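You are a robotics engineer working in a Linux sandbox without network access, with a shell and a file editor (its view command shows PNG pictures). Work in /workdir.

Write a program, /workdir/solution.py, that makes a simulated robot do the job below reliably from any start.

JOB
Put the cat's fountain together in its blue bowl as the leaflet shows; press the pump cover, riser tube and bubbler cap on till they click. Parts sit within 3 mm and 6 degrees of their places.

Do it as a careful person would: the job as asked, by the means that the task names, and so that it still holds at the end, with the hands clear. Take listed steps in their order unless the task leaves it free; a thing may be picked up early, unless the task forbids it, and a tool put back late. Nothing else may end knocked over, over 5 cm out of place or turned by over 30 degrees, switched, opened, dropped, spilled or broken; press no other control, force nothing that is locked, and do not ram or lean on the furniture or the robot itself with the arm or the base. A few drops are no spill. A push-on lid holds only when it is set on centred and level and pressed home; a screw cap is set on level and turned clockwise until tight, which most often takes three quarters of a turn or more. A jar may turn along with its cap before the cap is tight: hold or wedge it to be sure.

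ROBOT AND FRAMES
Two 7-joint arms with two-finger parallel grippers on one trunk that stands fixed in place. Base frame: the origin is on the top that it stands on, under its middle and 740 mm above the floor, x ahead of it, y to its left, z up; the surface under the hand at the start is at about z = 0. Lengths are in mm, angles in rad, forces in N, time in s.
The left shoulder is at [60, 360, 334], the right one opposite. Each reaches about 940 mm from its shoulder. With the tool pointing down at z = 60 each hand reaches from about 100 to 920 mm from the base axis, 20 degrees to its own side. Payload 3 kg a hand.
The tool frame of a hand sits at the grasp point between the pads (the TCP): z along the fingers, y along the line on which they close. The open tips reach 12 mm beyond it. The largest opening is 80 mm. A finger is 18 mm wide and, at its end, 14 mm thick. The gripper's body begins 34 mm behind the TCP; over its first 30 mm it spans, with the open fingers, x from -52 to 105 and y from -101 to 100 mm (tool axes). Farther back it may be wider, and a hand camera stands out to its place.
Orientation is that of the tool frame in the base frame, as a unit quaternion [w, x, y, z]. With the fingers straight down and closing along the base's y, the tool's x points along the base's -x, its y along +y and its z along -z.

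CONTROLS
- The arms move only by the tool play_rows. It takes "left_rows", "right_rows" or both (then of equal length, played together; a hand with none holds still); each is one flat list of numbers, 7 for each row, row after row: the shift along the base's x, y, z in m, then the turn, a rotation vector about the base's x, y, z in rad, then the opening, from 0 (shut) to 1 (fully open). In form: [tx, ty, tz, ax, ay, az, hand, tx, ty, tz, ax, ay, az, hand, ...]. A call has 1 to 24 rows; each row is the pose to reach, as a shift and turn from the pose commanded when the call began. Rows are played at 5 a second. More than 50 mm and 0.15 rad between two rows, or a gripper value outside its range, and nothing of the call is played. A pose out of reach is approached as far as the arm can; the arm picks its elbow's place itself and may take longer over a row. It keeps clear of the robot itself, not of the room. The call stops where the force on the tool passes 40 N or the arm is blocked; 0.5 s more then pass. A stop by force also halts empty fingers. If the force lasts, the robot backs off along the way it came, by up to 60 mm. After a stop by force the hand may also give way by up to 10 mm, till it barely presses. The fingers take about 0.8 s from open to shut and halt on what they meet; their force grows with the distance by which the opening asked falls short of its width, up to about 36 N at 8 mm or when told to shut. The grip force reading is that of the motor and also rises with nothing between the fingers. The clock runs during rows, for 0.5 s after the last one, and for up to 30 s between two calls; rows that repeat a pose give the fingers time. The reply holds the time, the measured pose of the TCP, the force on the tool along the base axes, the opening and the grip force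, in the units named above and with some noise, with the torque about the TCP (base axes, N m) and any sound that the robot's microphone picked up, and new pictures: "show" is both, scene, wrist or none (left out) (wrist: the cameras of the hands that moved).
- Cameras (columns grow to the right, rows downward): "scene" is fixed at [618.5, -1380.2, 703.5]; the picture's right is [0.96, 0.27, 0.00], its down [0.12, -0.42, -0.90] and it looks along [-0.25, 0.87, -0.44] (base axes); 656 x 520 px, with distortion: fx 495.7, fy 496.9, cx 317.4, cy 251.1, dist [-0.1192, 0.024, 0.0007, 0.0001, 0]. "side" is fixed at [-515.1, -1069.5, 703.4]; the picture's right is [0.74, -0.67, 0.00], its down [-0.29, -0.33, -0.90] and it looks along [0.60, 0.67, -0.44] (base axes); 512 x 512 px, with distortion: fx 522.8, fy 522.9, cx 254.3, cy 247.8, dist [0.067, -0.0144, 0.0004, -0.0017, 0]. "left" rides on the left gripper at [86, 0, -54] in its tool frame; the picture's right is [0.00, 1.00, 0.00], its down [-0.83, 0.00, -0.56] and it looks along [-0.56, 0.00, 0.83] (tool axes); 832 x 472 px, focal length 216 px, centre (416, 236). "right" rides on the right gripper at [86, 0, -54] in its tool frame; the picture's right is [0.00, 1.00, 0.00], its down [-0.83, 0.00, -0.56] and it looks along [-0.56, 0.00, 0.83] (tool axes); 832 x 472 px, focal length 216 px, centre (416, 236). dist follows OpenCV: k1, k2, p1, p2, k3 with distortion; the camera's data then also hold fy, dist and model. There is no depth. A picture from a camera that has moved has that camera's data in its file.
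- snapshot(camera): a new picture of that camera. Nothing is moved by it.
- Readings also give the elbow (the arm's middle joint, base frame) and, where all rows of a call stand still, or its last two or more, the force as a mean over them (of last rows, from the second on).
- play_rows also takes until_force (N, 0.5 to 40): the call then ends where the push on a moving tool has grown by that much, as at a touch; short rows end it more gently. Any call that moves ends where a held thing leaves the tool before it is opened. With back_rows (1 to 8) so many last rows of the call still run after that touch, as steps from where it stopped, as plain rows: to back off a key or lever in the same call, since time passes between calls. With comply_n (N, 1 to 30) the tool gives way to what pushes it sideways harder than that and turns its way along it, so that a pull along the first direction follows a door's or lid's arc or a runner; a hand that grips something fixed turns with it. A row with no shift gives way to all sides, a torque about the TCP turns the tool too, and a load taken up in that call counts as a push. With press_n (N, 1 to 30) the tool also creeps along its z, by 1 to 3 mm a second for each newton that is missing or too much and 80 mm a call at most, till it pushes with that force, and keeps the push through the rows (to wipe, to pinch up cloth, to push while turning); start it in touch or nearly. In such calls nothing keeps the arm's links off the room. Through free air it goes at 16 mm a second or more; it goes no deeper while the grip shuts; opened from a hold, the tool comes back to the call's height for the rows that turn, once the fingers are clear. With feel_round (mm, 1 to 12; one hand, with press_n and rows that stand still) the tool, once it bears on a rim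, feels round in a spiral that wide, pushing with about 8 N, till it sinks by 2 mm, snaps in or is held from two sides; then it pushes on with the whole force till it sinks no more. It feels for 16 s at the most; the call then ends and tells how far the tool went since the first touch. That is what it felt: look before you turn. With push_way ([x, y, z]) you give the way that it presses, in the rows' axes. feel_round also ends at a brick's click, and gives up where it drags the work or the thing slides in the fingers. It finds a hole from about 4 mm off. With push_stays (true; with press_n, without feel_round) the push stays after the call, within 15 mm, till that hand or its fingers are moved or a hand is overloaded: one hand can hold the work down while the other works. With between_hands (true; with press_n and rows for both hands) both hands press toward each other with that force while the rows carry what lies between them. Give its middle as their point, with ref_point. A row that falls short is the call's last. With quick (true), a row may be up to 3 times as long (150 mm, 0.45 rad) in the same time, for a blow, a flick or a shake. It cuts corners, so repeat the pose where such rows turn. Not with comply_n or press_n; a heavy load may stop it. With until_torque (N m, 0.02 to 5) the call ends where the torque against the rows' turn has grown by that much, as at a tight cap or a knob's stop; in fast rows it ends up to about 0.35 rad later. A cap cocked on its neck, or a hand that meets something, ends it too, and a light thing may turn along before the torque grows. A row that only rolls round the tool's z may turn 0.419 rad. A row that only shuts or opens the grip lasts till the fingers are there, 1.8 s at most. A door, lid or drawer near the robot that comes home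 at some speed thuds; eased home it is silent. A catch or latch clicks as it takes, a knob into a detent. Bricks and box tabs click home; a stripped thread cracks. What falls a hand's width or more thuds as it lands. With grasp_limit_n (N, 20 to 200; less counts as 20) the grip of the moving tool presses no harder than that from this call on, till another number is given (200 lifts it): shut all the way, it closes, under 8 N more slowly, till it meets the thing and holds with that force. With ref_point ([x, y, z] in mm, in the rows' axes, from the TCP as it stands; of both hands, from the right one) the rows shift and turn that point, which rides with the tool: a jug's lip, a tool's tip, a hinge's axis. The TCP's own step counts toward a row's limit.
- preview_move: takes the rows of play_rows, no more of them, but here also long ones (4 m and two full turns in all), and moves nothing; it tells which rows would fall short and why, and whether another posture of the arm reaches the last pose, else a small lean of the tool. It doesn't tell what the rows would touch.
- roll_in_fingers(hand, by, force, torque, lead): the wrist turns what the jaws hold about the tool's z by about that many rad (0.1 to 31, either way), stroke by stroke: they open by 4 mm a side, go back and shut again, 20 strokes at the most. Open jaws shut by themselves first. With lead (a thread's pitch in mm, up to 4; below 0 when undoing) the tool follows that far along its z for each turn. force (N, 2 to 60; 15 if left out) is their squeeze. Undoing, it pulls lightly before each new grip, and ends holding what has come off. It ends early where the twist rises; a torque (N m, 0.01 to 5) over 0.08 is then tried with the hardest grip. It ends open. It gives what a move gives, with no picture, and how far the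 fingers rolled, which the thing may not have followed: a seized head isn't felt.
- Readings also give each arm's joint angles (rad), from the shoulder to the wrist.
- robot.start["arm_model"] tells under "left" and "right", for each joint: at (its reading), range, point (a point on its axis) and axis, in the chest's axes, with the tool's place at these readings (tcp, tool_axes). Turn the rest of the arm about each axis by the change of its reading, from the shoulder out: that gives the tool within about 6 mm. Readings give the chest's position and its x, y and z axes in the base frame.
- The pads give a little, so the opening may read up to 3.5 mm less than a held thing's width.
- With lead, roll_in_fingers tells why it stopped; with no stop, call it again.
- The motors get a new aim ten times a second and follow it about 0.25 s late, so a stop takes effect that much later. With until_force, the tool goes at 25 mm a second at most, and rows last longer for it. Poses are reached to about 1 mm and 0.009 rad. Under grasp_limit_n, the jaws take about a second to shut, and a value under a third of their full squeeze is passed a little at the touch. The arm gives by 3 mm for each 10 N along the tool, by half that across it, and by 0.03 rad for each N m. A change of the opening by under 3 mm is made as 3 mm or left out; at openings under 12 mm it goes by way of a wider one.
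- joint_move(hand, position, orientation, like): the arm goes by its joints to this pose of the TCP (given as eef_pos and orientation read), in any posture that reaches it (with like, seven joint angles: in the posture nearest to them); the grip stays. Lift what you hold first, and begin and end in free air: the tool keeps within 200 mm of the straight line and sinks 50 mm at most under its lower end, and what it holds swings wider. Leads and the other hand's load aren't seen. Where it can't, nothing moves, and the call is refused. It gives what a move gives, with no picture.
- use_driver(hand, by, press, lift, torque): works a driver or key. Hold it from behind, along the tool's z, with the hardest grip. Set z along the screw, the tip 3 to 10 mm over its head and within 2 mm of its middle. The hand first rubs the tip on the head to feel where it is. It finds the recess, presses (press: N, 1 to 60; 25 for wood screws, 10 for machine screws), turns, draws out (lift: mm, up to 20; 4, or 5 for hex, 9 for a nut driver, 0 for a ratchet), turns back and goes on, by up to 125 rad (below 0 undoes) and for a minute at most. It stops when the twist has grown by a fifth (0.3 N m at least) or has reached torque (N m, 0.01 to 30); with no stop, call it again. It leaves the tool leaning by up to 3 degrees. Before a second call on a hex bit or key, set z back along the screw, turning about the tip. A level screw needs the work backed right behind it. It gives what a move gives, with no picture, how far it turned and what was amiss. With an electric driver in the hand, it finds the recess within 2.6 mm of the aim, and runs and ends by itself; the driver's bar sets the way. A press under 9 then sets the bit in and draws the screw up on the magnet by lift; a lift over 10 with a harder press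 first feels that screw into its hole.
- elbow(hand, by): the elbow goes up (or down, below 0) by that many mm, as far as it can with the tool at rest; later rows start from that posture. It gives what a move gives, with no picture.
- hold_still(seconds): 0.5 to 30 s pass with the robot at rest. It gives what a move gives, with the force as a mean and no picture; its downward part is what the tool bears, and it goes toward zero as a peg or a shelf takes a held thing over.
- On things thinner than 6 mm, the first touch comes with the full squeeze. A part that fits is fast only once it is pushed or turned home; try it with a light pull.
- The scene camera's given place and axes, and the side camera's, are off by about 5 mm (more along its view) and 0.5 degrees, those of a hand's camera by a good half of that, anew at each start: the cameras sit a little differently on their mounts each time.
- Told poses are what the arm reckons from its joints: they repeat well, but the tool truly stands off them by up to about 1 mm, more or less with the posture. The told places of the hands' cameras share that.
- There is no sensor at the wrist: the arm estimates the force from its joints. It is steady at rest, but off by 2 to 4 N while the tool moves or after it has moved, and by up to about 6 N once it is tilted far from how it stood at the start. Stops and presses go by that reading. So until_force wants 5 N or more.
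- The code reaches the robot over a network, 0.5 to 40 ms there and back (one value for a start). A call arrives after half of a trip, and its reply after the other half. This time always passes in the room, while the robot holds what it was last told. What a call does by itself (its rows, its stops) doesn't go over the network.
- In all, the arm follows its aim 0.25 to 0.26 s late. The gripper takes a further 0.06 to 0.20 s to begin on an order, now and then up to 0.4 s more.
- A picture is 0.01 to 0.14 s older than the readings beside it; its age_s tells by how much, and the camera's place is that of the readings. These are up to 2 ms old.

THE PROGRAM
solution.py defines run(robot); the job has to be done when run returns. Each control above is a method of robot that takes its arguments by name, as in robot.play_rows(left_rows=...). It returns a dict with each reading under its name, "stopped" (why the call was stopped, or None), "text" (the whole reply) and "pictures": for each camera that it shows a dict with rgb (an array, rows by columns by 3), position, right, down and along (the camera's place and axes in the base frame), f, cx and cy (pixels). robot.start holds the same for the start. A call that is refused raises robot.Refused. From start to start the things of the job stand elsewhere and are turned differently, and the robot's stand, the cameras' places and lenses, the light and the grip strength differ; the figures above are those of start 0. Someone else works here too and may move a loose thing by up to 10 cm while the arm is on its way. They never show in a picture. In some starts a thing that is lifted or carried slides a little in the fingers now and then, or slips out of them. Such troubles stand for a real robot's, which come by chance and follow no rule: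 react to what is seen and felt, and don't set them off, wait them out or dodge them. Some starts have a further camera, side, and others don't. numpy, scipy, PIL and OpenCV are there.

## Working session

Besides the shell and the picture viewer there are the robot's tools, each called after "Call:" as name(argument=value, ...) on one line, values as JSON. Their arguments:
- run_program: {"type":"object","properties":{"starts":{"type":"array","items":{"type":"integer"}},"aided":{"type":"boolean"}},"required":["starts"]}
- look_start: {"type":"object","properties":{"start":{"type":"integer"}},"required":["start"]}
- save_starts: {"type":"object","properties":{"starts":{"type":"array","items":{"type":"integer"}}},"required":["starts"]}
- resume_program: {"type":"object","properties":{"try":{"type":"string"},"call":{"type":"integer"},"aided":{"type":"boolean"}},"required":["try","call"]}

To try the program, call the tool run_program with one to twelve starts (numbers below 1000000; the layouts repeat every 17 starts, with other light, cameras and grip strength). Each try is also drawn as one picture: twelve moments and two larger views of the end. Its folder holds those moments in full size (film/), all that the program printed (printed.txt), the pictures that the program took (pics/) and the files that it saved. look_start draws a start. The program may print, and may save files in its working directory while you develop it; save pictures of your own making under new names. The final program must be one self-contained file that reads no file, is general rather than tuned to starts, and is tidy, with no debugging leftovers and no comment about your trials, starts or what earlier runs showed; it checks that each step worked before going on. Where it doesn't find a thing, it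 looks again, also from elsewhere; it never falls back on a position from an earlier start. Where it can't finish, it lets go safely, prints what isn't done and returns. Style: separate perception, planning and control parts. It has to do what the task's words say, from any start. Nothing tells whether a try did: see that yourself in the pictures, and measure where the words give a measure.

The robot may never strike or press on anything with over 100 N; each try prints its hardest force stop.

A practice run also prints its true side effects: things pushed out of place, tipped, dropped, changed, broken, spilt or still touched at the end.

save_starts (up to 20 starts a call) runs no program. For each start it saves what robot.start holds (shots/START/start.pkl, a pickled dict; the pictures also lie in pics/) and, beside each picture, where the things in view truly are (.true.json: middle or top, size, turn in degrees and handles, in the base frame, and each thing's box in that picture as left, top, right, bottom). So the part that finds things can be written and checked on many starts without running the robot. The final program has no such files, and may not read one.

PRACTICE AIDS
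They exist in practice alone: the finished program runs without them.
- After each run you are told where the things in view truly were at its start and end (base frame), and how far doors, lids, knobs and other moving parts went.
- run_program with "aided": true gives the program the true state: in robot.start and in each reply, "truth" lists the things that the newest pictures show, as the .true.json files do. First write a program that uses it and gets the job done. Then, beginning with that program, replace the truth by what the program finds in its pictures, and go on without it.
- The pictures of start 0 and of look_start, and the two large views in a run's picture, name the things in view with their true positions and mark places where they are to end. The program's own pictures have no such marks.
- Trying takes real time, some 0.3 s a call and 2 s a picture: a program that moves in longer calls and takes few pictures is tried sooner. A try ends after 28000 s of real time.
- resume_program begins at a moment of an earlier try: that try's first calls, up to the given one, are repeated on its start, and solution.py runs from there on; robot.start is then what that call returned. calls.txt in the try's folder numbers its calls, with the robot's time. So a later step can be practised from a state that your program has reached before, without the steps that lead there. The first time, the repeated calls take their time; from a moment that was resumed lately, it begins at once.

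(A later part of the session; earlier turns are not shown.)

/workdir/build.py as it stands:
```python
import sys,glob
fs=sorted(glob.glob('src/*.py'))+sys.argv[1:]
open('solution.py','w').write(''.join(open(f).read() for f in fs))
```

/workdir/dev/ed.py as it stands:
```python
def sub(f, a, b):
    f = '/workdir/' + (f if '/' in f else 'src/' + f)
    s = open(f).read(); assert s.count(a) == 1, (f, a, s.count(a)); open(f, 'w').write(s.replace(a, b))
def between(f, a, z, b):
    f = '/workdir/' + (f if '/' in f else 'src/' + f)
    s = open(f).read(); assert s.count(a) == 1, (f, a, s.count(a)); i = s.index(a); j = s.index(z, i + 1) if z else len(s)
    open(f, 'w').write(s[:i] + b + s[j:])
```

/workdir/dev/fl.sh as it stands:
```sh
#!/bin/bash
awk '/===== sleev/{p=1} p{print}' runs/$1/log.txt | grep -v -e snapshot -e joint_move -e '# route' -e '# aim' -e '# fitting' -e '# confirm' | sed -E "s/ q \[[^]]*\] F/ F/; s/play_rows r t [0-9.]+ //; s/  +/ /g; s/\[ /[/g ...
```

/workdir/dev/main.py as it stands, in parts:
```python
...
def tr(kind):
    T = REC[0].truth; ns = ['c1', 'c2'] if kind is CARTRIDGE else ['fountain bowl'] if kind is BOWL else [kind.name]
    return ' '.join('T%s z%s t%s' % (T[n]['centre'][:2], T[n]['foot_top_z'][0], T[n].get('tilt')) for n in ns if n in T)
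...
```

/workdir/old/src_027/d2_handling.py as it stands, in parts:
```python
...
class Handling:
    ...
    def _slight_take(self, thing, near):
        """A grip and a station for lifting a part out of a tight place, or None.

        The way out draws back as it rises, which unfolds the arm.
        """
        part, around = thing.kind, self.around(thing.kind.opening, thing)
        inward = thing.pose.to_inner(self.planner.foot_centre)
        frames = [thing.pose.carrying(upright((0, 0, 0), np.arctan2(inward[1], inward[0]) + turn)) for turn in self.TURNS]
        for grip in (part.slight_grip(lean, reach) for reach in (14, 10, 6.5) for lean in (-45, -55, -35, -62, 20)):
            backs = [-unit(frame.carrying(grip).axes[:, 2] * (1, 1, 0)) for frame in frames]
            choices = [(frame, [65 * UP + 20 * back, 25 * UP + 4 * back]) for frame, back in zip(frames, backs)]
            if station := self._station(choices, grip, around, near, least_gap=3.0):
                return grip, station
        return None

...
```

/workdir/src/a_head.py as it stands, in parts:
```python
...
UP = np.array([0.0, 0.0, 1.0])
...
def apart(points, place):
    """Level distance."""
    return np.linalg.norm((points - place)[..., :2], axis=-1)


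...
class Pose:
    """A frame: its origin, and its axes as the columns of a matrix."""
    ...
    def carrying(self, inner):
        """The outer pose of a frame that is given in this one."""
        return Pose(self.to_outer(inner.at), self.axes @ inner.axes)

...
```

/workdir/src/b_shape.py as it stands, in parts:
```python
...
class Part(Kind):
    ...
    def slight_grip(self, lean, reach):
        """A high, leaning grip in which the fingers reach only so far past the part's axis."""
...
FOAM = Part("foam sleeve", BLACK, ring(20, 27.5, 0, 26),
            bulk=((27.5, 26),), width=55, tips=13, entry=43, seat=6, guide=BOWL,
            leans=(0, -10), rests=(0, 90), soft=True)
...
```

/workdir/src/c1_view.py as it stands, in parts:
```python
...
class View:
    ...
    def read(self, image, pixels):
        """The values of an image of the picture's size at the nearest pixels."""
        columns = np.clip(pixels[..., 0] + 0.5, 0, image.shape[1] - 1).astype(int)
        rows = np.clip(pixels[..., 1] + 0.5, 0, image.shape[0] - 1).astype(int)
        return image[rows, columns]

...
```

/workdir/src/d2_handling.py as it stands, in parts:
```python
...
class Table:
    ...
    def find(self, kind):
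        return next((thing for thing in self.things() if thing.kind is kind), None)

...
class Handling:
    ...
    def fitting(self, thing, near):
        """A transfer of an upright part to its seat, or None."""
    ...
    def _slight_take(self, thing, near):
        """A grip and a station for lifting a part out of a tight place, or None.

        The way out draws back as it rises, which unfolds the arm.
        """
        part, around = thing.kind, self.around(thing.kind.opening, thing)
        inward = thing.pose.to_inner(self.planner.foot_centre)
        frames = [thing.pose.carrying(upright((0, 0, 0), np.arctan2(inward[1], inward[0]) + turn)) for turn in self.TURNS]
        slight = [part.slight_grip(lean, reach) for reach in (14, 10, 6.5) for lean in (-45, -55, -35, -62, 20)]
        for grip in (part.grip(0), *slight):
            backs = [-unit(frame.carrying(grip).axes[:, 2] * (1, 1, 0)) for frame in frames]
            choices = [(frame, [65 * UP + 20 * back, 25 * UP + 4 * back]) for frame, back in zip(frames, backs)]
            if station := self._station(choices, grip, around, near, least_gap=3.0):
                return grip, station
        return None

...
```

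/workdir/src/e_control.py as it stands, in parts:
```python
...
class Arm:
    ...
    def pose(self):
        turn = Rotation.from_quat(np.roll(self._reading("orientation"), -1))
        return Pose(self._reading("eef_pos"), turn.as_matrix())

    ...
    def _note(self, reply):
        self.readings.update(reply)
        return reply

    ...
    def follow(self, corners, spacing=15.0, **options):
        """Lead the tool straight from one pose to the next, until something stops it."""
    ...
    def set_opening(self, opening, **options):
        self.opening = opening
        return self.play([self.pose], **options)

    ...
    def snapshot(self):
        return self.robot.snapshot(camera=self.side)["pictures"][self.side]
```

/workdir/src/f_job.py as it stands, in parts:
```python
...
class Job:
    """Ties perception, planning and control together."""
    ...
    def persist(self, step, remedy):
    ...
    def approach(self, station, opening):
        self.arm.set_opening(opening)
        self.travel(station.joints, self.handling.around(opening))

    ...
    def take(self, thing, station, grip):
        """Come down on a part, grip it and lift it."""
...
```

Call:
run_program(starts=[312,204,211], aided=true)

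```text
start 312: the program ran to its end; ended at 975 s after 806 calls; force stops 5, the hardest at 101 N; side effects: none; picture: runs/033_start312/film.png
truly, at the start (base frame, mm): fountain bowl middle [311.0, -349.0, 30.0], turned -90.0 degrees; pump motor middle [268.0, -153.0, 11.0], turned -87.0 degrees; impeller middle [167.0, -494.0, 18.0], turned -110.0 degrees; foam sleeve middle [213.0, -579.0, 13.0], turned -87.0 degrees; filter holder middle [375.0, -560.0, 11.0], turned -65.0 degrees; charcoal cartridge middle [129.0, -559.0, 8.0], turned -75.0 degrees; charcoal cartridge middle [177.0, -726.0, 8.0], turned -99.0 degrees; drinking disc middle [394.0, -135.0, 11.0], turned -94.0 degrees; spout cup middle [141.0, -66.0, 14.0], turned -77.0 degrees; pump cover middle [151.0, -191.0, 15.0], turned -125.0 degrees; riser tube middle [402.0, -712.0, 35.0], turned -120.0 degrees; bubbler cap middle [205.0, -779.0, 8.0], turned -102.0 degrees; fountain leaflet middle [607.0, -278.0, 133.0], turned -90.0 degrees; impeller stand middle [167.0, -494.0, 6.0], turned -110.0 degrees; white clothespin middle [235.0, 15.0, 8.0], turned 14.0 degrees
truly, at the end (base frame, mm): fountain bowl middle [269.0, -312.0, 30.0], turned -90.0 degrees; pump motor middle [269.0, -311.0, 17.0], turned -153.0 degrees; foam sleeve middle [268.0, -313.0, 19.0], turned -60.0 degrees; filter holder middle [375.0, -560.0, 11.0], turned -65.0 degrees; charcoal cartridge middle [129.0, -559.0, 8.0], turned -75.0 degrees; charcoal cartridge middle [177.0, -726.0, 8.0], turned -99.0 degrees; drinking disc middle [394.0, -135.0, 11.0], turned -94.0 degrees; spout cup middle [141.0, -66.0, 14.0], turned -77.0 degrees; pump cover middle [269.0, -311.0, 39.0], turned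 -176.0 degrees; riser tube middle [402.0, -712.0, 35.0], turned -120.0 degrees; bubbler cap middle [205.0, -779.0, 8.0], turned -102.0 degrees; impeller stand middle [167.0, -494.0, 6.0], turned -110.0 degrees; yellow t-shirt middle [416.0, 261.0, 2.0], its own corners (two of the hem, then the upper outer ends) [[166.0, 398.0, 2.0], [207.0, 67.0, 2.0], [561.0, 24.0, 3.0], [499.0, 525.0, 3.0]], the middle of its top edge [617.0, 285.0, 2.0], 100% lying open; fountain leaflet middle [607.0, -278.0, 133.0], turned -90.0 degrees; white clothespin middle [235.0, 15.0, 8.0], turned 14.0 degrees; folded blue t-shirt middle [448.0, 672.0, 31.0], turned -89.0 degrees
pump motor: the bowl is not where it was seen
foam sleeve: it does not go into its seat
foam sleeve: it does not go into its seat
foam sleeve: it does not go into its seat
real 1676 s, robot 975 s

start 204: the program ran to its end; ended at 1368 s after 1151 calls; force stops 2, the hardest at 66 N; side effects: none; picture: runs/033_start204/film.png
truly, at the start (base frame, mm): fountain bowl middle [295.0, -346.0, 30.0], turned -91.0 degrees; pump motor middle [240.0, -209.0, 11.0], turned -78.0 degrees; impeller middle [137.0, -472.0, 18.0], turned -126.0 degrees; foam sleeve middle [225.0, -563.0, 13.0], turned -90.0 degrees; filter holder middle [375.0, -560.0, 11.0], turned -65.0 degrees; charcoal cartridge middle [109.0, -635.0, 8.0], turned -129.0 degrees; charcoal cartridge middle [209.0, -671.0, 8.0], turned -80.0 degrees; drinking disc middle [393.0, -149.0, 11.0], turned -91.0 degrees; spout cup middle [235.0, -74.0, 14.0], turned -115.0 degrees; pump cover middle [119.0, -163.0, 15.0], turned -65.0 degrees; riser tube middle [167.0, -575.0, 35.0], turned -64.0 degrees; bubbler cap middle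 [191.0, -785.0, 8.0], turned -108.0 degrees; fountain leaflet middle [605.0, -379.0, 133.0], turned -90.0 degrees
truly, at the end (base frame, mm): fountain bowl middle [295.0, -346.0, 30.0], turned -91.0 degrees; pump motor middle [295.0, -346.0, 17.0], turned -1.0 degrees; impeller middle [295.0, -346.0, 25.0], turned -20.0 degrees; foam sleeve middle [457.0, -342.0, 13.0], turned 73.0 degrees; filter holder middle [375.0, -560.0, 11.0], turned -65.0 degrees; charcoal cartridge middle [109.0, -635.0, 8.0], turned -129.0 degrees; charcoal cartridge middle [209.0, -671.0, 8.0], turned -80.0 degrees; drinking disc middle [393.0, -149.0, 11.0], turned -91.0 degrees; spout cup middle [235.0, -74.0, 14.0], turned -115.0 degrees; pump cover middle [295.0, -346.0, 39.0], turned 178.0 degrees; riser tube middle [167.0, -575.0, 35.0], turned -64.0 degrees; bubbler cap middle [191.0, -785.0, 8.0], turned -108.0 degrees; yellow t-shirt middle [416.0, 261.0, 2.0], its own corners (two of the hem, then the upper outer ends) [[166.0, 398.0, 2.0], [207.0, 67.0, 2.0], [561.0, 24.0, 3.0], [499.0, 525.0, 3.0]], the middle of its top edge [617.0, 285.0, 2.0], 100% lying open; impeller stand middle [137.0, -472.0, 6.0], turned -126.0 degrees; white clothespin middle [235.0, 15.0, 8.0], turned 14.0 degrees; fountain leaflet middle [605.0, -379.0, 133.0], turned -90.0 degrees
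foam sleeve: it does not go into its seat
foam sleeve: it does not go into its seat
foam sleeve: it does not go into its seat
foam sleeve: it does not go into its seat
foam sleeve: it does not go into its seat
foam sleeve: it does not go into its seat
foam sleeve: it does not go into its seat
Not done: foam sleeve, riser tube, filter holder, charcoal cartridge, charcoal cartridge, drinking disc, spout cup, bubbler cap
real 2444 s, robot 1368 s

start 211: the program ran to its end; ended at 1051 s after 865 calls; force stops 1, the hardest at 41 N; side effects: none; picture: runs/033_start211/film.png
truly, at the start (base frame, mm): fountain bowl middle [310.0, -350.0, 30.0], turned -90.0 degrees; pump motor middle [148.0, -236.0, 11.0], turned -108.0 degrees; impeller middle [172.0, -438.0, 18.0], turned -122.0 degrees; foam sleeve middle [218.0, -574.0, 13.0], turned -89.0 degrees; filter holder middle [375.0, -560.0, 11.0], turned -65.0 degrees; charcoal cartridge middle [141.0, -525.0, 8.0], turned -83.0 degrees; charcoal cartridge middle [123.0, -706.0, 8.0], turned -99.0 degrees; drinking disc middle [366.0, -132.0, 11.0], turned -90.0 degrees; spout cup middle [100.0, -112.0, 14.0], turned -55.0 degrees; pump cover middle [215.0, -175.0, 15.0], turned -100.0 degrees; riser tube middle [240.0, -703.0, 35.0], turned -64.0 degrees; bubbler cap middle [384.0, -754.0, 8.0], turned -74.0 degrees; fountain leaflet middle [604.0, -400.0, 133.0], turned -90.0 degrees; impeller stand middle [172.0, -438.0, 6.0], turned -122.0 degrees
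truly, at the end (base frame, mm): fountain bowl middle [310.0, -350.0, 30.0], turned -90.0 degrees; pump motor middle [310.0, -351.0, 17.0], turned -114.0 degrees; foam sleeve middle [310.0, -351.0, 19.0], turned 15.0 degrees; filter holder middle [375.0, -560.0, 11.0], turned -65.0 degrees; charcoal cartridge middle [141.0, -525.0, 8.0], turned -83.0 degrees; charcoal cartridge middle [123.0, -706.0, 8.0], turned -99.0 degrees; drinking disc middle [366.0, -132.0, 11.0], turned -90.0 degrees; spout cup middle [100.0, -112.0, 14.0], turned -55.0 degrees; pump cover middle [310.0, -351.0, 39.0], turned -171.0 degrees; riser tube middle [240.0, -703.0, 35.0], turned -64.0 degrees; bubbler cap middle [384.0, -754.0, 8.0], turned -74.0 degrees; impeller stand middle [172.0, -439.0, 6.0], turned -122.0 degrees; yellow t-shirt middle [416.0, 261.0, 2.0], its own corners (two of the hem, then the upper outer ends) [[166.0, 398.0, 2.0], [207.0, 67.0, 2.0], [561.0, 24.0, 3.0], [499.0, 525.0, 3.0]], the middle of its top edge [617.0, 285.0, 2.0], 100% lying open; fountain leaflet middle [604.0, -400.0, 133.0], turned -90.0 degrees; white clothespin middle [235.0, 15.0, 8.0], turned 14.0 degrees; folded blue t-shirt middle [448.0, 672.0, 31.0], turned -89.0 degrees
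foam sleeve: it does not go into its seat
foam sleeve: it does not go into its seat
foam sleeve: it does not go into its seat
real 1816 s, robot 1051 s
```

```bash
cd /workdir; grep -v hold_still runs/033_start312/log.txt > /tmp/l.txt; awk '/===== sleev/{p=1} p{print}' /tmp/l.txt | grep -v -e snapshot -e joint_move -e '# route' -e '# aim' -e '# fitting' -e '# confirm' | sed -E "s/ q \[[^]]*\] F/ F/; s/play_rows r t [0-9.]+ //; s/  +/ /g; s/\[ /[/g; s/'//g; s/stopped in row ([0-9]+) \(right hand\)://; s/; the commanded.*//; s/# watch_held sleev//" | cut -c1-150 | head -44; echo ...; grep -n -B4 -A1 "at 101 N" runs/033_start312/log.txt | sed -E "s/ q \[[^]]*\] F/ F/" | cut -c1-230
```

```text
115 [271.1, -310.3, 81.9] F [0.2, 0.8, -2.0] w 67.2 0.0 
120 [213.9, -577.9, 24.7] F [-1.0, 0.0, 0.0] w 67.2 0.1 {until_force: 10} 
121 [212.9, -578.4, 25.2] F [0.0, -0.1, -0.4] w 42.5 7.8 {grasp_limit_n: 20} 
122 [213.9, -578.0, 48.6] F [0.4, 0.6, -0.8] w 34.7 15.8 
  in grip [-0.85 -1.33 -1.36] [0.34 0.85] s0.77 0.77
126 [269.4, -312.0, 75.8] F [2.0, 0.8, 0.8] w 34.5 16.3 {until_force: 10} 
  in grip [-1.08 -0.9 -1.2 ] [0.31 0.81] s0.75 0.75
128 [269.5, -312.0, 71.5] F [0.8, 1.5, -0.2] w 34.5 15.6 
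129 [269.0, -311.5, 68.0] F [-0.5, 1.0, 0.1] w 34.3 15.1 {until_force: 6}  the force on the tool changed by as much as was asked; the 
138 [268.3, -311.5, 62.8] F [1.3, 2.3, -0.4] w 35.4 17.5 {until_force: 15}  the force on the tool changed by as much as was asked; the 
139 [267.7, -311.8, 76.9] F [0.8, 1.9, -1.4] w 34.9 17.1 
  in grip [-1.36 -0.72 3.37] [0.1 -0.3] s0.24 0.70
141 [269.4, -313.1, 67.0] F [1.1, 1.6, 0.2] w 34.7 16.8 
142 [268.2, -312.7, 63.8] F [0.8, 0.5, 0.9] w 34.7 16.2 {until_force: 6}  the force on the tool changed by as much as was asked; the 
151 [268.5, -312.6, 63.8] F [-0.2, 1.0, 1.8] w 34.7 16.3 {until_force: 15}  the force on the tool changed by as much as was asked; the 
152 [268.0, -312.8, 71.1] F [1.7, -0.2, -2.8] w 34.7 15.9 
  in grip [-1.36 -0.53 2.79] [0.07 -0.21] s0.75 0.75
154 [268.1, -311.9, 67.3] F [0.8, 1.0, -0.5] w 34.7 15.7 
155 [267.4, -313.1, 64.3] F [0.6, 0.4, 0.4] w 34.5 16.1 {until_force: 6}  the force on the tool changed by as much as was asked; the 
164 [267.4, -313.2, 63.8] F [0.4, 0.3, -0.1] w 35.2 17.9 {until_force: 15}  the force on the tool changed by as much as was asked; the 
165 [267.2, -312.8, 72.2] F [1.5, 0.2, -1.0] w 34.9 16.8 
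  in grip [-1.32 -0.74 3.38] [-0.07 -0.33] s0.77 0.77
167 [269.8, -312.0, 66.6] F [1.0, 1.7, -1.0] w 34.7 16.3 
168 [269.1, -312.7, 63.7] F [0.5, 1.6, 0.1] w 34.7 15.5 {until_force: 6}  the force on the tool changed by as much as was asked; the 
177 [269.0, -312.5, 63.3] F [0.0, -0.5, 1.5] w 35.0 15.1 {until_force: 15}  the force on the tool changed by as much as was asked; the 
178 [269.1, -313.1, 71.8] F [0.6, -0.2, -1.1] w 35.0 14.5 
  in grip [-1.19 -0.38 3.35] [-0.05 -0.13] s0.76 0.76
180 [268.8, -313.1, 66.5] F [0.1, 1.0, -0.7] w 35.0 14.3 
181 [268.8, -313.5, 63.7] F [-0.3, 1.5, 0.5] w 35.2 15.6 {until_force: 6}  the force on the tool changed by as much as was asked; the 
190 [268.9, -312.5, 63.1] F [1.0, 1.2, 5.5] w 36.4 18.3 {until_force: 15}  the force on the tool passed its limit at 40 N (the reading 
191 [268.8, -312.9, 71.2] F [-0.2, 1.2, -1.6] w 35.0 15.1 
  in grip [-1.21 -0.56 3.03] [-0.41 0.21] s0.80 0.80
193 [268.1, -310.5, 67.4] F [0.9, 1.3, 1.0] w 35.0 14.3 
194 [268.4, -311.4, 63.5] F [1.1, 1.3, 1.0] w 35.0 15.0 {until_force: 6}  the force on the tool changed by as much as was asked; the 
203 [268.3, -311.6, 62.4] F [0.8, 1.1, -1.5] w 35.5 12.8 {until_force: 15}  the force on the tool changed by as much as was asked; the 
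204 [268.2, -311.3, 72.7] F [0.7, 1.7, -2.1] w 34.5 15.4 
  in grip [-2.09 -0.43 3.25] [-0.54 -0.9 ] s0.77 0.77
206 [265.5, -313.7, 66.7] F [0.4, 1.1, 0.0] w 34.5 15.1 
207 [265.4, -313.6, 63.6] F [0.2, 0.3, 1.8] w 34.5 15.6 {until_force: 6}  the force on the tool changed by as much as was asked; the 
216 [265.4, -313.2, 63.1] F [1.2, 0.7, -0.5] w 34.5 15.7 {until_force: 15}  the force on the tool changed by as much as was asked; the 
217 [265.2, -313.3, 71.4] F [1.4, 1.5, -1.4] w 34.9 15.8 
  in grip [-2.11 -0.02 3.81] [0.08 -2.29] s0.76 0.76
219 [270.0, -312.6, 65.9] F [-0.3, 0.0, 0.4] w 34.7 15.7 
220 [269.9, -312.1, 62.9] F [-0.3, 1.3, 4.9] w 34.7 15.6 {until_force: 6} 
...
933-   # watch_held sleev in grip [-2.69 -1.2  10.77] [-3.22  1.36] s0.71 0.70
934-   # aim [ 268.8 -311.     5.8] | bowl [ 268.8 -311.    -0.2] tilt0.0 s0.69; bowl [ 268.8 -311.    -0.2] tilt0.0 s0.69
935-734 play_rows r t 878.8 [268.4, -311.5, 58.9] F [-0.1, 0.8, 0.6] w 53.2 18.2   
936-735 play_rows r t 880.9 [267.7, -312.1, 54.5] F [0.1, 1.7, -0.1] w 53.2 18.4 {'until_force': 6}  
937:736 play_rows r t 884.9 [266.4, -311.1, 26.9] F [1.2, 5.7, -3.3] w 53.2 18.6 {'until_force': 15} stopped in row 18 (right hand): the force on the tool passed its limit at 101 N (the readi 
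938-737 play_rows r t 885.4 [266.2, -312.8, 27.5] F [-0.5, 0.6, 0.6] w 53.2 19.1  stopped in row 1 (right hand): the force on the tool passed its limit at 71 N (the reading 
```

```bash
cd /workdir; cp old/src_027/*.py src/ && python3 - <<'EOF'
exec(open('dev/ed.py').read())
sub('src/d2_handling.py', '''        for grip in (part.slight_grip(lean, reach) for reach in (14, 10, 6.5) for lean in (-45, -55, -35, -62, 20)):
''', '''        slight = [part.slight_grip(lean, reach) for reach in (14, 10, 6.5) for lean in (-45, -55, -35, -62, 20)]
        for grip in (part.grip(0), *slight):
''')
EOF
cat > dev/foam2.py <<'EOF'


def run(robot):
    j = Job(robot); arm = j.arm
    j.persist(j.prepare, lambda: None)
    thing = j.table.find(FOAM); tr = j.handling.fitting(thing, j.at_bowl)
    j.approach(tr.take, 67)
    axes = tr.take.frame.carrying(tr.grip).axes
    def foam():
        r = robot.snapshot(camera='right')
        return [t for t in r['truth'] if t['name'] == 'foam sleeve'][0]
    def fmt(r): return '%.1f/%.1f%s' % (r['right_grip_width'], r['right_gripper_force'], '!' if r['stopped'] else '')
    def still(s=0.5): return fmt(arm._note(robot.hold_still(seconds=s)))
    def goto(*ps, **k): return fmt(arm.follow([Pose(np.array(p, float), axes) for p in ps], 10.0, **k))
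    res = {}; out = open('foam.txt', 'w')
    for n in range(40):
        how, target = [('wait', 49), ('inside', 49), ('inside', 46), ('min', 49)][n % 4]
        f = foam()
        if f.get('tilt', 0) > 8 or f['centre'][2] > 15 or apart(np.array(f['centre']), thing.pose.at) > 30: print('lost', f['centre'], f.get('tilt')); break
        home = np.array([*f['centre'][:2], 24]); back = np.array([*thing.pose.at[:2], 24])
        goto(home + 25 * UP); goto(home, until_force=10)
        if how == 'min':
            a = [fmt(arm.set_opening(target, grasp_limit_n=40))]; arm.opening = min(target, arm.width)
        elif how == 'wait':
            a = [fmt(arm.set_opening(target, grasp_limit_n=40))] + [still() for _ in range(6)]
        else:
            a = [fmt(arm.set_opening(0, grasp_limit_n=20)), fmt(arm.set_opening(target))] + [still() for _ in range(5)]
        a += ['L', goto(home + 12 * UP), goto(home + (8, 8, 20), back + (-8, -8, 12), back + 12 * UP), still(1), still(1), still(1)]
        g = foam(); sunk = int(25 - g['centre'][2])
        if sunk < 10: goto(back + max(sunk, 0) * UP, until_force=6)
        arm.set_opening(67); still(1); goto(arm.pose.at * (1, 1, 0) + 49 * UP)
        res.setdefault((how, target), []).append(sunk)
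        print(how, target, *a, sunk, file=out, flush=True)
    print(res)
EOF
python3 build.py dev/foam2.py
```

```text
(no output)
```

Call:
run_program(starts=[312,209,211,210], aided=true)

```text
start 312: the program ran to its end; ended at 848 s after 760 calls; force stops 0; side effects: none; picture: runs/034_start312/film.png
truly, at the start (base frame, mm): fountain bowl middle [311.0, -349.0, 30.0], turned -90.0 degrees; pump motor middle [268.0, -153.0, 11.0], turned -87.0 degrees; impeller middle [167.0, -494.0, 18.0], turned -110.0 degrees; foam sleeve middle [213.0, -579.0, 13.0], turned -87.0 degrees; filter holder middle [375.0, -560.0, 11.0], turned -65.0 degrees; charcoal cartridge middle [129.0, -559.0, 8.0], turned -75.0 degrees; charcoal cartridge middle [177.0, -726.0, 8.0], turned -99.0 degrees; drinking disc middle [394.0, -135.0, 11.0], turned -94.0 degrees; spout cup middle [141.0, -66.0, 14.0], turned -77.0 degrees; pump cover middle [151.0, -191.0, 15.0], turned -125.0 degrees; riser tube middle [402.0, -712.0, 35.0], turned -120.0 degrees; bubbler cap middle [205.0, -779.0, 8.0], turned -102.0 degrees; fountain leaflet middle [607.0, -278.0, 133.0], turned -90.0 degrees; impeller stand middle [167.0, -494.0, 6.0], turned -110.0 degrees; white clothespin middle [235.0, 15.0, 8.0], turned 14.0 degrees
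truly, at the end (base frame, mm): fountain bowl middle [311.0, -349.0, 30.0], turned -90.0 degrees; pump motor middle [268.0, -153.0, 11.0], turned -87.0 degrees; impeller middle [167.0, -494.0, 18.0], turned -110.0 degrees; foam sleeve middle [214.0, -578.0, 13.0], turned -75.0 degrees; filter holder middle [375.0, -560.0, 11.0], turned -65.0 degrees; charcoal cartridge middle [129.0, -559.0, 8.0], turned -75.0 degrees; charcoal cartridge middle [177.0, -726.0, 8.0], turned -99.0 degrees; drinking disc middle [394.0, -135.0, 11.0], turned -94.0 degrees; spout cup middle [141.0, -66.0, 14.0], turned -77.0 degrees; pump cover middle [151.0, -191.0, 15.0], turned -125.0 degrees; riser tube middle [402.0, -712.0, 35.0], turned -120.0 degrees; bubbler cap middle [205.0, -779.0, 8.0], turned -102.0 degrees; impeller stand middle [167.0, -494.0, 6.0], turned -110.0 degrees; yellow t-shirt middle [416.0, 261.0, 2.0], its own corners (two of the hem, then the upper outer ends) [[166.0, 398.0, 2.0], [207.0, 67.0, 2.0], [561.0, 24.0, 3.0], [499.0, 525.0, 3.0]], the middle of its top edge [617.0, 285.0, 2.0], 100% lying open; white clothespin middle [235.0, 15.0, 8.0], turned 14.0 degrees; folded blue t-shirt middle [448.0, 672.0, 31.0], turned -89.0 degrees
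{('wait', 49): [1, 0, 1, 3, 3, 2, 1, 2, 3, 5], ('inside', 49): [1, 8, 12, 3, 3, 12, 1, 2, 12, 7], ('inside', 46): [-1, 1, 1, 12, 12, 13, 1, 0, 4, 5], ('min', 49): [0, 12, 12, 0, 3, 12, 1, 12, 0, 1]}

start 209: the program ran to its end; ended at 976 s after 791 calls; force stops 6, the hardest at 49 N; side effects: none; picture: runs/034_start209/film.png
truly, at the start (base frame, mm): fountain bowl middle [310.0, -350.0, 30.0], turned -90.0 degrees; pump motor middle [180.0, -285.0, 11.0], turned -86.0 degrees; impeller middle [154.0, -489.0, 18.0], turned -73.0 degrees; foam sleeve middle [195.0, -562.0, 13.0], turned -85.0 degrees; filter holder middle [375.0, -560.0, 11.0], turned -65.0 degrees; charcoal cartridge middle [218.0, -635.0, 8.0], turned -81.0 degrees; charcoal cartridge middle [192.0, -708.0, 8.0], turned -84.0 degrees; drinking disc middle [370.0, -134.0, 11.0], turned -92.0 degrees; spout cup middle [106.0, -156.0, 14.0], turned -111.0 degrees; pump cover middle [228.0, -172.0, 15.0], turned -71.0 degrees; riser tube middle [429.0, -715.0, 35.0], turned -114.0 degrees; bubbler cap middle [388.0, -757.0, 8.0], turned -81.0 degrees; white clothespin middle [235.0, 15.0, 8.0], turned 14.0 degrees; yellow t-shirt middle [416.0, 261.0, 2.0], its own corners (two of the hem, then the upper outer ends) [[166.0, 398.0, 2.0], [207.0, 67.0, 2.0], [561.0, 24.0, 3.0], [499.0, 525.0, 3.0]], the middle of its top edge [617.0, 285.0, 2.0], 100% lying open; fountain leaflet middle [603.0, -378.0, 133.0], turned -90.0 degrees
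truly, at the end (base frame, mm): fountain bowl middle [310.0, -350.0, 30.0], turned -90.0 degrees; pump motor middle [180.0, -285.0, 11.0], turned -86.0 degrees; impeller middle [154.0, -489.0, 18.0], turned -73.0 degrees; foam sleeve middle [195.0, -559.0, 13.0], turned -90.0 degrees; filter holder middle [375.0, -560.0, 11.0], turned -65.0 degrees; charcoal cartridge middle [218.0, -635.0, 8.0], turned -81.0 degrees; charcoal cartridge middle [192.0, -708.0, 8.0], turned -84.0 degrees; drinking disc middle [370.0, -134.0, 11.0], turned -92.0 degrees; spout cup middle [106.0, -156.0, 14.0], turned -111.0 degrees; pump cover middle [228.0, -172.0, 15.0], turned -71.0 degrees; riser tube middle [429.0, -715.0, 35.0], turned -114.0 degrees; bubbler cap middle [388.0, -757.0, 8.0], turned -81.0 degrees; impeller stand middle [154.0, -489.0, 6.0], turned -73.0 degrees; yellow t-shirt middle [416.0, 261.0, 2.0], its own corners (two of the hem, then the upper outer ends) [[166.0, 398.0, 2.0], [207.0, 67.0, 2.0], [561.0, 24.0, 3.0], [499.0, 525.0, 3.0]], the middle of its top edge [617.0, 285.0, 2.0], 100% lying open; white clothespin middle [235.0, 15.0, 8.0], turned 14.0 degrees; folded blue t-shirt middle [448.0, 672.0, 31.0], turned -89.0 degrees
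{('wait', 49): [2, 3, 5, 12, 2, 13, 1, 1, 12, 5], ('inside', 49): [2, 12, 12, 3, 12, 2, 4, 12, 2, 0], ('inside', 46): [12, 12, 7, 0, 1, 5, 12, 13, 4, 3], ('min', 49): [0, 2, 1, 12, 11, -1, 12, 0, 0, 0]}

start 211: the program ran to its end; ended at 849 s after 766 calls; force stops 0; side effects: none; picture: runs/034_start211/film.png
truly, at the start (base frame, mm): fountain bowl middle [310.0, -350.0, 30.0], turned -90.0 degrees; pump motor middle [148.0, -236.0, 11.0], turned -108.0 degrees; impeller middle [172.0, -438.0, 18.0], turned -122.0 degrees; foam sleeve middle [218.0, -574.0, 13.0], turned -89.0 degrees; filter holder middle [375.0, -560.0, 11.0], turned -65.0 degrees; charcoal cartridge middle [141.0, -525.0, 8.0], turned -83.0 degrees; charcoal cartridge middle [123.0, -706.0, 8.0], turned -99.0 degrees; drinking disc middle [366.0, -132.0, 11.0], turned -90.0 degrees; spout cup middle [100.0, -112.0, 14.0], turned -55.0 degrees; pump cover middle [215.0, -175.0, 15.0], turned -100.0 degrees; riser tube middle [240.0, -703.0, 35.0], turned -64.0 degrees; bubbler cap middle [384.0, -754.0, 8.0], turned -74.0 degrees; fountain leaflet middle [604.0, -400.0, 133.0], turned -90.0 degrees; impeller stand middle [172.0, -438.0, 6.0], turned -122.0 degrees
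truly, at the end (base frame, mm): fountain bowl middle [310.0, -350.0, 30.0], turned -90.0 degrees; pump motor middle [148.0, -236.0, 11.0], turned -108.0 degrees; impeller middle [172.0, -438.0, 18.0], turned -122.0 degrees; foam sleeve middle [219.0, -573.0, 13.0], turned -105.0 degrees; filter holder middle [375.0, -560.0, 11.0], turned -65.0 degrees; charcoal cartridge middle [141.0, -525.0, 8.0], turned -83.0 degrees; charcoal cartridge middle [123.0, -706.0, 8.0], turned -99.0 degrees; drinking disc middle [366.0, -132.0, 11.0], turned -90.0 degrees; spout cup middle [100.0, -112.0, 14.0], turned -55.0 degrees; pump cover middle [215.0, -175.0, 15.0], turned -100.0 degrees; riser tube middle [240.0, -703.0, 35.0], turned -64.0 degrees; bubbler cap middle [384.0, -754.0, 8.0], turned -74.0 degrees; impeller stand middle [172.0, -438.0, 6.0], turned -122.0 degrees; yellow t-shirt middle [416.0, 261.0, 2.0], its own corners (two of the hem, then the upper outer ends) [[166.0, 398.0, 2.0], [207.0, 67.0, 2.0], [561.0, 24.0, 3.0], [499.0, 525.0, 3.0]], the middle of its top edge [617.0, 285.0, 2.0], 100% lying open; white clothespin middle [235.0, 15.0, 8.0], turned 14.0 degrees; fountain leaflet middle [604.0, -400.0, 133.0], turned -90.0 degrees
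{('wait', 49): [0, 1, 1, 1, 3, 5, 3, 6, 3, 4], ('inside', 49): [0, 0, 1, 3, 1, 2, 6, 3, 3, 1], ('inside', 46): [0, 12, 1, 6, 1, 1, 5, 3, 5, 1], ('min', 49): [0, 1, 3, 3, 10, 3, 1, 0, 1, 3]}

start 210: the program ran to its end; ended at 867 s after 768 calls; force stops 0; side effects: none; picture: runs/034_start210/film.png
truly, at the start (base frame, mm): fountain bowl middle [311.0, -349.0, 30.0], turned -90.0 degrees; pump motor middle [268.0, -153.0, 11.0], turned -87.0 degrees; impeller middle [167.0, -494.0, 18.0], turned -110.0 degrees; foam sleeve middle [213.0, -579.0, 13.0], turned -87.0 degrees; filter holder middle [375.0, -560.0, 11.0], turned -65.0 degrees; charcoal cartridge middle [129.0, -559.0, 8.0], turned -75.0 degrees; charcoal cartridge middle [177.0, -726.0, 8.0], turned -99.0 degrees; drinking disc middle [394.0, -135.0, 11.0], turned -94.0 degrees; spout cup middle [141.0, -66.0, 14.0], turned -77.0 degrees; pump cover middle [151.0, -191.0, 15.0], turned -125.0 degrees; riser tube middle [402.0, -712.0, 35.0], turned -120.0 degrees; bubbler cap middle [205.0, -779.0, 8.0], turned -102.0 degrees; fountain leaflet middle [607.0, -278.0, 133.0], turned -90.0 degrees; impeller stand middle [167.0, -494.0, 6.0], turned -110.0 degrees; white clothespin middle [235.0, 15.0, 8.0], turned 14.0 degrees
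truly, at the end (base frame, mm): fountain bowl middle [311.0, -349.0, 30.0], turned -90.0 degrees; pump motor middle [268.0, -153.0, 11.0], turned -87.0 degrees; impeller middle [167.0, -494.0, 18.0], turned -110.0 degrees; foam sleeve middle [214.0, -579.0, 13.0], turned -75.0 degrees; filter holder middle [375.0, -560.0, 11.0], turned -65.0 degrees; charcoal cartridge middle [129.0, -559.0, 8.0], turned -75.0 degrees; charcoal cartridge middle [177.0, -726.0, 8.0], turned -99.0 degrees; drinking disc middle [394.0, -135.0, 11.0], turned -94.0 degrees; spout cup middle [141.0, -66.0, 14.0], turned -77.0 degrees; pump cover middle [151.0, -191.0, 15.0], turned -125.0 degrees; riser tube middle [402.0, -712.0, 35.0], turned -120.0 degrees; bubbler cap middle [205.0, -779.0, 8.0], turned -102.0 degrees; impeller stand middle [167.0, -494.0, 6.0], turned -110.0 degrees; yellow t-shirt middle [416.0, 261.0, 2.0], its own corners (two of the hem, then the upper outer ends) [[166.0, 398.0, 2.0], [207.0, 67.0, 2.0], [561.0, 24.0, 3.0], [499.0, 525.0, 3.0]], the middle of its top edge [617.0, 285.0, 2.0], 100% lying open; white clothespin middle [235.0, 15.0, 8.0], turned 14.0 degrees; folded blue t-shirt middle [448.0, 672.0, 31.0], turned -89.0 degrees
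{('wait', 49): [0, 1, 3, 0, 1, 3, 0, 1, 1, 3], ('inside', 49): [1, 1, 3, 2, 2, 3, 5, 1, 3, 2], ('inside', 46): [1, 1, 1, 3, 1, 5, 1, 0, 0, 3], ('min', 49): [1, 12, -1, 3, 0, 3, 2, 1, 12, 1]}
```

```bash
cd /workdir; grep -h '^wait' runs/034_start209/foam.txt runs/034_start312/foam.txt runs/034_start210/foam.txt | cut -c9-; echo; grep -h '^min' runs/034_start210/foam.txt runs/034_start312/foam.txt | awk '$NF>9' | cut -c8-; ls runs/034_start209
```

```text
46.6/3.5! 48.7/2.3 48.7/2.5 48.5/2.2 48.7/2.7 48.7/2.4 48.7/2.3 L 48.9/2.8 48.7/2.4 48.7/2.9 48.9/2.2 48.5/1.9 2
42.4/8.0! 48.5/3.6 50.4/4.6 50.2/3.4 50.6/4.8 50.4/4.8 50.2/4.2 L 49.8/5.1 49.4/4.0 49.6/4.3 49.6/4.9 49.6/5.0 3
48.3/4.7! 48.1/3.8 48.3/4.7 48.3/4.8 48.3/6.0 48.3/4.5 48.5/5.2 L 48.5/5.6 48.3/5.5 47.7/3.0 48.1/4.4 48.1/4.2 5
47.9/4.5! 47.7/4.1 50.4/9.3 48.3/3.1 48.5/3.9 48.7/3.9 48.5/3.4 L 48.9/5.1 49.1/0.0 49.4/2.1 49.1/1.4 49.4/1.5 12
49.8/3.4 49.6/2.8 49.6/2.7 49.8/2.8 49.8/2.9 49.6/2.8 49.6/2.0 L 50.0/3.9 49.4/4.9 49.6/4.8 49.6/4.4 49.6/4.7 2
48.3/4.1! 48.3/4.2 48.3/4.0 48.7/5.3 48.5/5.1 48.7/5.2 48.5/5.0 L 48.9/13.9 48.9/1.0 48.9/0.1! 48.9/0.6! 48.9/0.2 13
47.7/2.0! 47.7/2.0 47.7/2.4 47.5/2.0 47.5/1.5 47.5/2.1 47.7/2.6 L 47.5/2.0 47.2/2.0 47.2/1.7 47.2/1.8 47.2/1.2 1
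48.5/5.5! 48.3/4.7 48.3/4.7 48.3/5.6 48.1/4.1 48.3/4.7 48.3/5.5 L 48.3/4.2 48.3/4.6 48.3/3.9 48.3/4.4 48.3/5.2 1
46.8/2.5! 48.7/4.7 50.2/2.2 46.0/2.2 47.0/22.6 50.6/3.6 47.0/3.2 L 49.1/0.2 46.8/2.6 49.1/0.5 49.6/1.7 49.4/1.8 12
48.5/5.7! 49.1/6.6 48.7/4.9 49.1/6.8 48.5/5.3 42.4/8.8 49.1/4.2 L 49.4/0.6 49.4/1.4 49.4/0.9 49.4/0.8 49.4/0.5 5
47.4/3.3! 50.5/8.5 50.7/4.2 49.8/3.6 49.5/2.3 49.5/2.1 49.3/1.9 L 49.3/1.7 49.3/1.8 49.3/2.0 49.3/2.2 49.3/1.7 1
46.9/3.6! 49.3/6.0 50.2/3.0 48.8/1.8 48.8/1.9 48.8/2.0 48.8/2.2 L 48.8/1.7 48.8/2.0 48.8/2.4 48.8/2.1 48.8/1.7 0
42.3/8.3! 49.1/1.3 49.5/2.7 49.5/1.8 49.1/0.7 49.5/1.8 49.5/1.5 L 49.5/2.5 49.5/2.1 49.1/1.6 49.1/1.4 49.1/1.1 1
47.6/5.4! 51.7/12.3 50.0/3.3 50.2/3.9 50.2/4.4 50.0/4.4 50.2/4.4 L 50.3/4.7 49.5/4.2 49.5/4.6 49.6/4.9 49.6/4.3 3
44.9/1.7! 50.2/5.0 50.2/3.9 50.3/4.8 50.3/5.0 50.3/5.1 50.2/4.3 L 50.0/6.0 49.6/4.8 49.6/4.9 49.6/5.0 49.6/5.1 3
42.5/8.7! 49.1/1.6 49.1/1.8 49.1/1.0 49.5/2.7 49.3/2.1 49.5/1.6 L 49.1/1.7 49.0/0.9 49.1/1.0 49.0/1.4 49.0/1.0 2
42.3/8.2! 48.5/1.2 48.6/1.4 48.6/2.7 48.5/1.3 48.6/2.7 48.5/1.5 L 48.6/2.3 48.6/1.7 48.6/2.4 48.5/1.6 48.5/1.8 1
48.6/0.9! 46.8/20.2 49.0/5.5 49.5/0.1 44.2/13.8 49.3/4.7 47.8/1.6 L 48.3/1.2 48.5/1.6 48.5/1.4 48.5/1.4 48.5/1.6 2
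48.5/5.1! 49.0/7.8 48.5/5.6 48.6/5.8 48.5/5.7 48.3/5.5 48.5/5.3 L 49.0/7.0 49.0/6.7 48.3/5.0 48.5/5.5 47.9/3.7 3
48.3/4.6! 48.5/5.4 48.3/4.9 48.8/6.1 48.6/5.9 48.5/5.4 49.0/6.5 L 48.5/5.6 48.3/4.7 47.9/3.5 47.8/3.5 48.1/4.3 5
49.5/2.2 49.5/1.3 49.5/1.7 49.5/2.0 49.5/1.5 49.5/1.5 49.5/2.8 L 49.5/1.7 49.5/1.7 49.5/2.0 49.5/1.6 49.5/1.4 0
49.5/1.8 49.5/1.8 49.5/1.5 49.5/1.8 49.5/1.5 49.5/1.5 49.5/1.9 L 49.5/2.1 49.5/1.6 49.5/1.7 49.5/2.2 49.5/1.7 1
41.5/9.0! 49.6/3.8 49.5/3.0 49.8/4.3 49.8/4.1 49.8/3.8 49.6/3.5 L 50.2/6.0 50.3/7.0 50.2/5.1 50.0/5.0 50.0/5.2 3
47.9/2.5! 48.1/3.3 47.9/2.5 47.9/2.1 48.1/3.0 48.1/3.2 47.9/2.7 L 47.9/2.3 47.9/2.7 47.8/1.8 47.9/2.0 47.9/2.3 0
49.1/2.0! 49.1/2.6 49.3/3.0 49.0/1.9 49.0/2.0 49.0/2.2 49.0/1.7 L 49.3/2.7 49.0/1.7 49.0/1.6 49.0/1.6 49.0/1.3 1
50.0/4.5 49.8/4.0 49.8/3.3 50.0/4.7 49.6/3.2 49.6/3.3 49.6/3.6 L 50.0/5.3 50.0/4.4 50.2/5.1 50.0/5.0 50.0/5.1 3
49.1/1.6 49.3/2.6 49.1/0.8 49.3/2.0 49.1/2.3 49.1/1.4 49.3/2.7 L 49.1/1.7! 49.1/1.7 49.1/1.9 49.1/1.9 49.1/1.6 0
49.1/2.2 49.5/2.6 49.1/1.9 49.1/1.9 49.1/2.2 49.3/2.7 49.1/1.5 L 49.3/2.3! 49.1/1.8 49.1/1.9 49.1/2.2 49.1/1.5 1
47.9/2.0! 47.9/1.8 48.1/2.4 47.9/2.0 47.9/2.1 47.9/1.9 47.9/2.1 L 47.9/2.0 47.9/1.9 47.9/2.0 47.9/1.9 47.9/2.2 1
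50.3/4.4 50.3/5.0 50.2/5.0 50.7/6.0 50.7/6.3 50.2/4.5 50.3/5.8 L 50.3/4.3 50.3/5.3 50.2/4.3 50.2/4.6 50.2/4.2 3

48.8/5.0! L 49.0/6.3 49.5/1.5 49.5/1.6 49.5/1.2 49.5/1.3 12
48.1/2.1! L 47.8/0.1! 48.3/1.8 48.3/2.3 48.1/1.9 48.3/2.6 12
42.3/7.9! L 37.4/13.2! 36.9/11.6 44.0/3.9 43.9/4.4 43.5/4.3 12
42.7/9.4! L 40.6/6.5! 43.2/2.0 43.9/8.4 42.2/13.3 43.9/4.4 12
48.5/1.3! L 48.5/0.1 49.0/1.0 49.0/1.7 49.0/1.7 48.8/1.8 12
47.9/4.7! L 47.8/1.9 47.8/2.7 47.8/1.7 47.8/2.4 47.8/2.3 12
calls.txt
film
film.png
foam.txt
pics
printed.txt
solution.py
```

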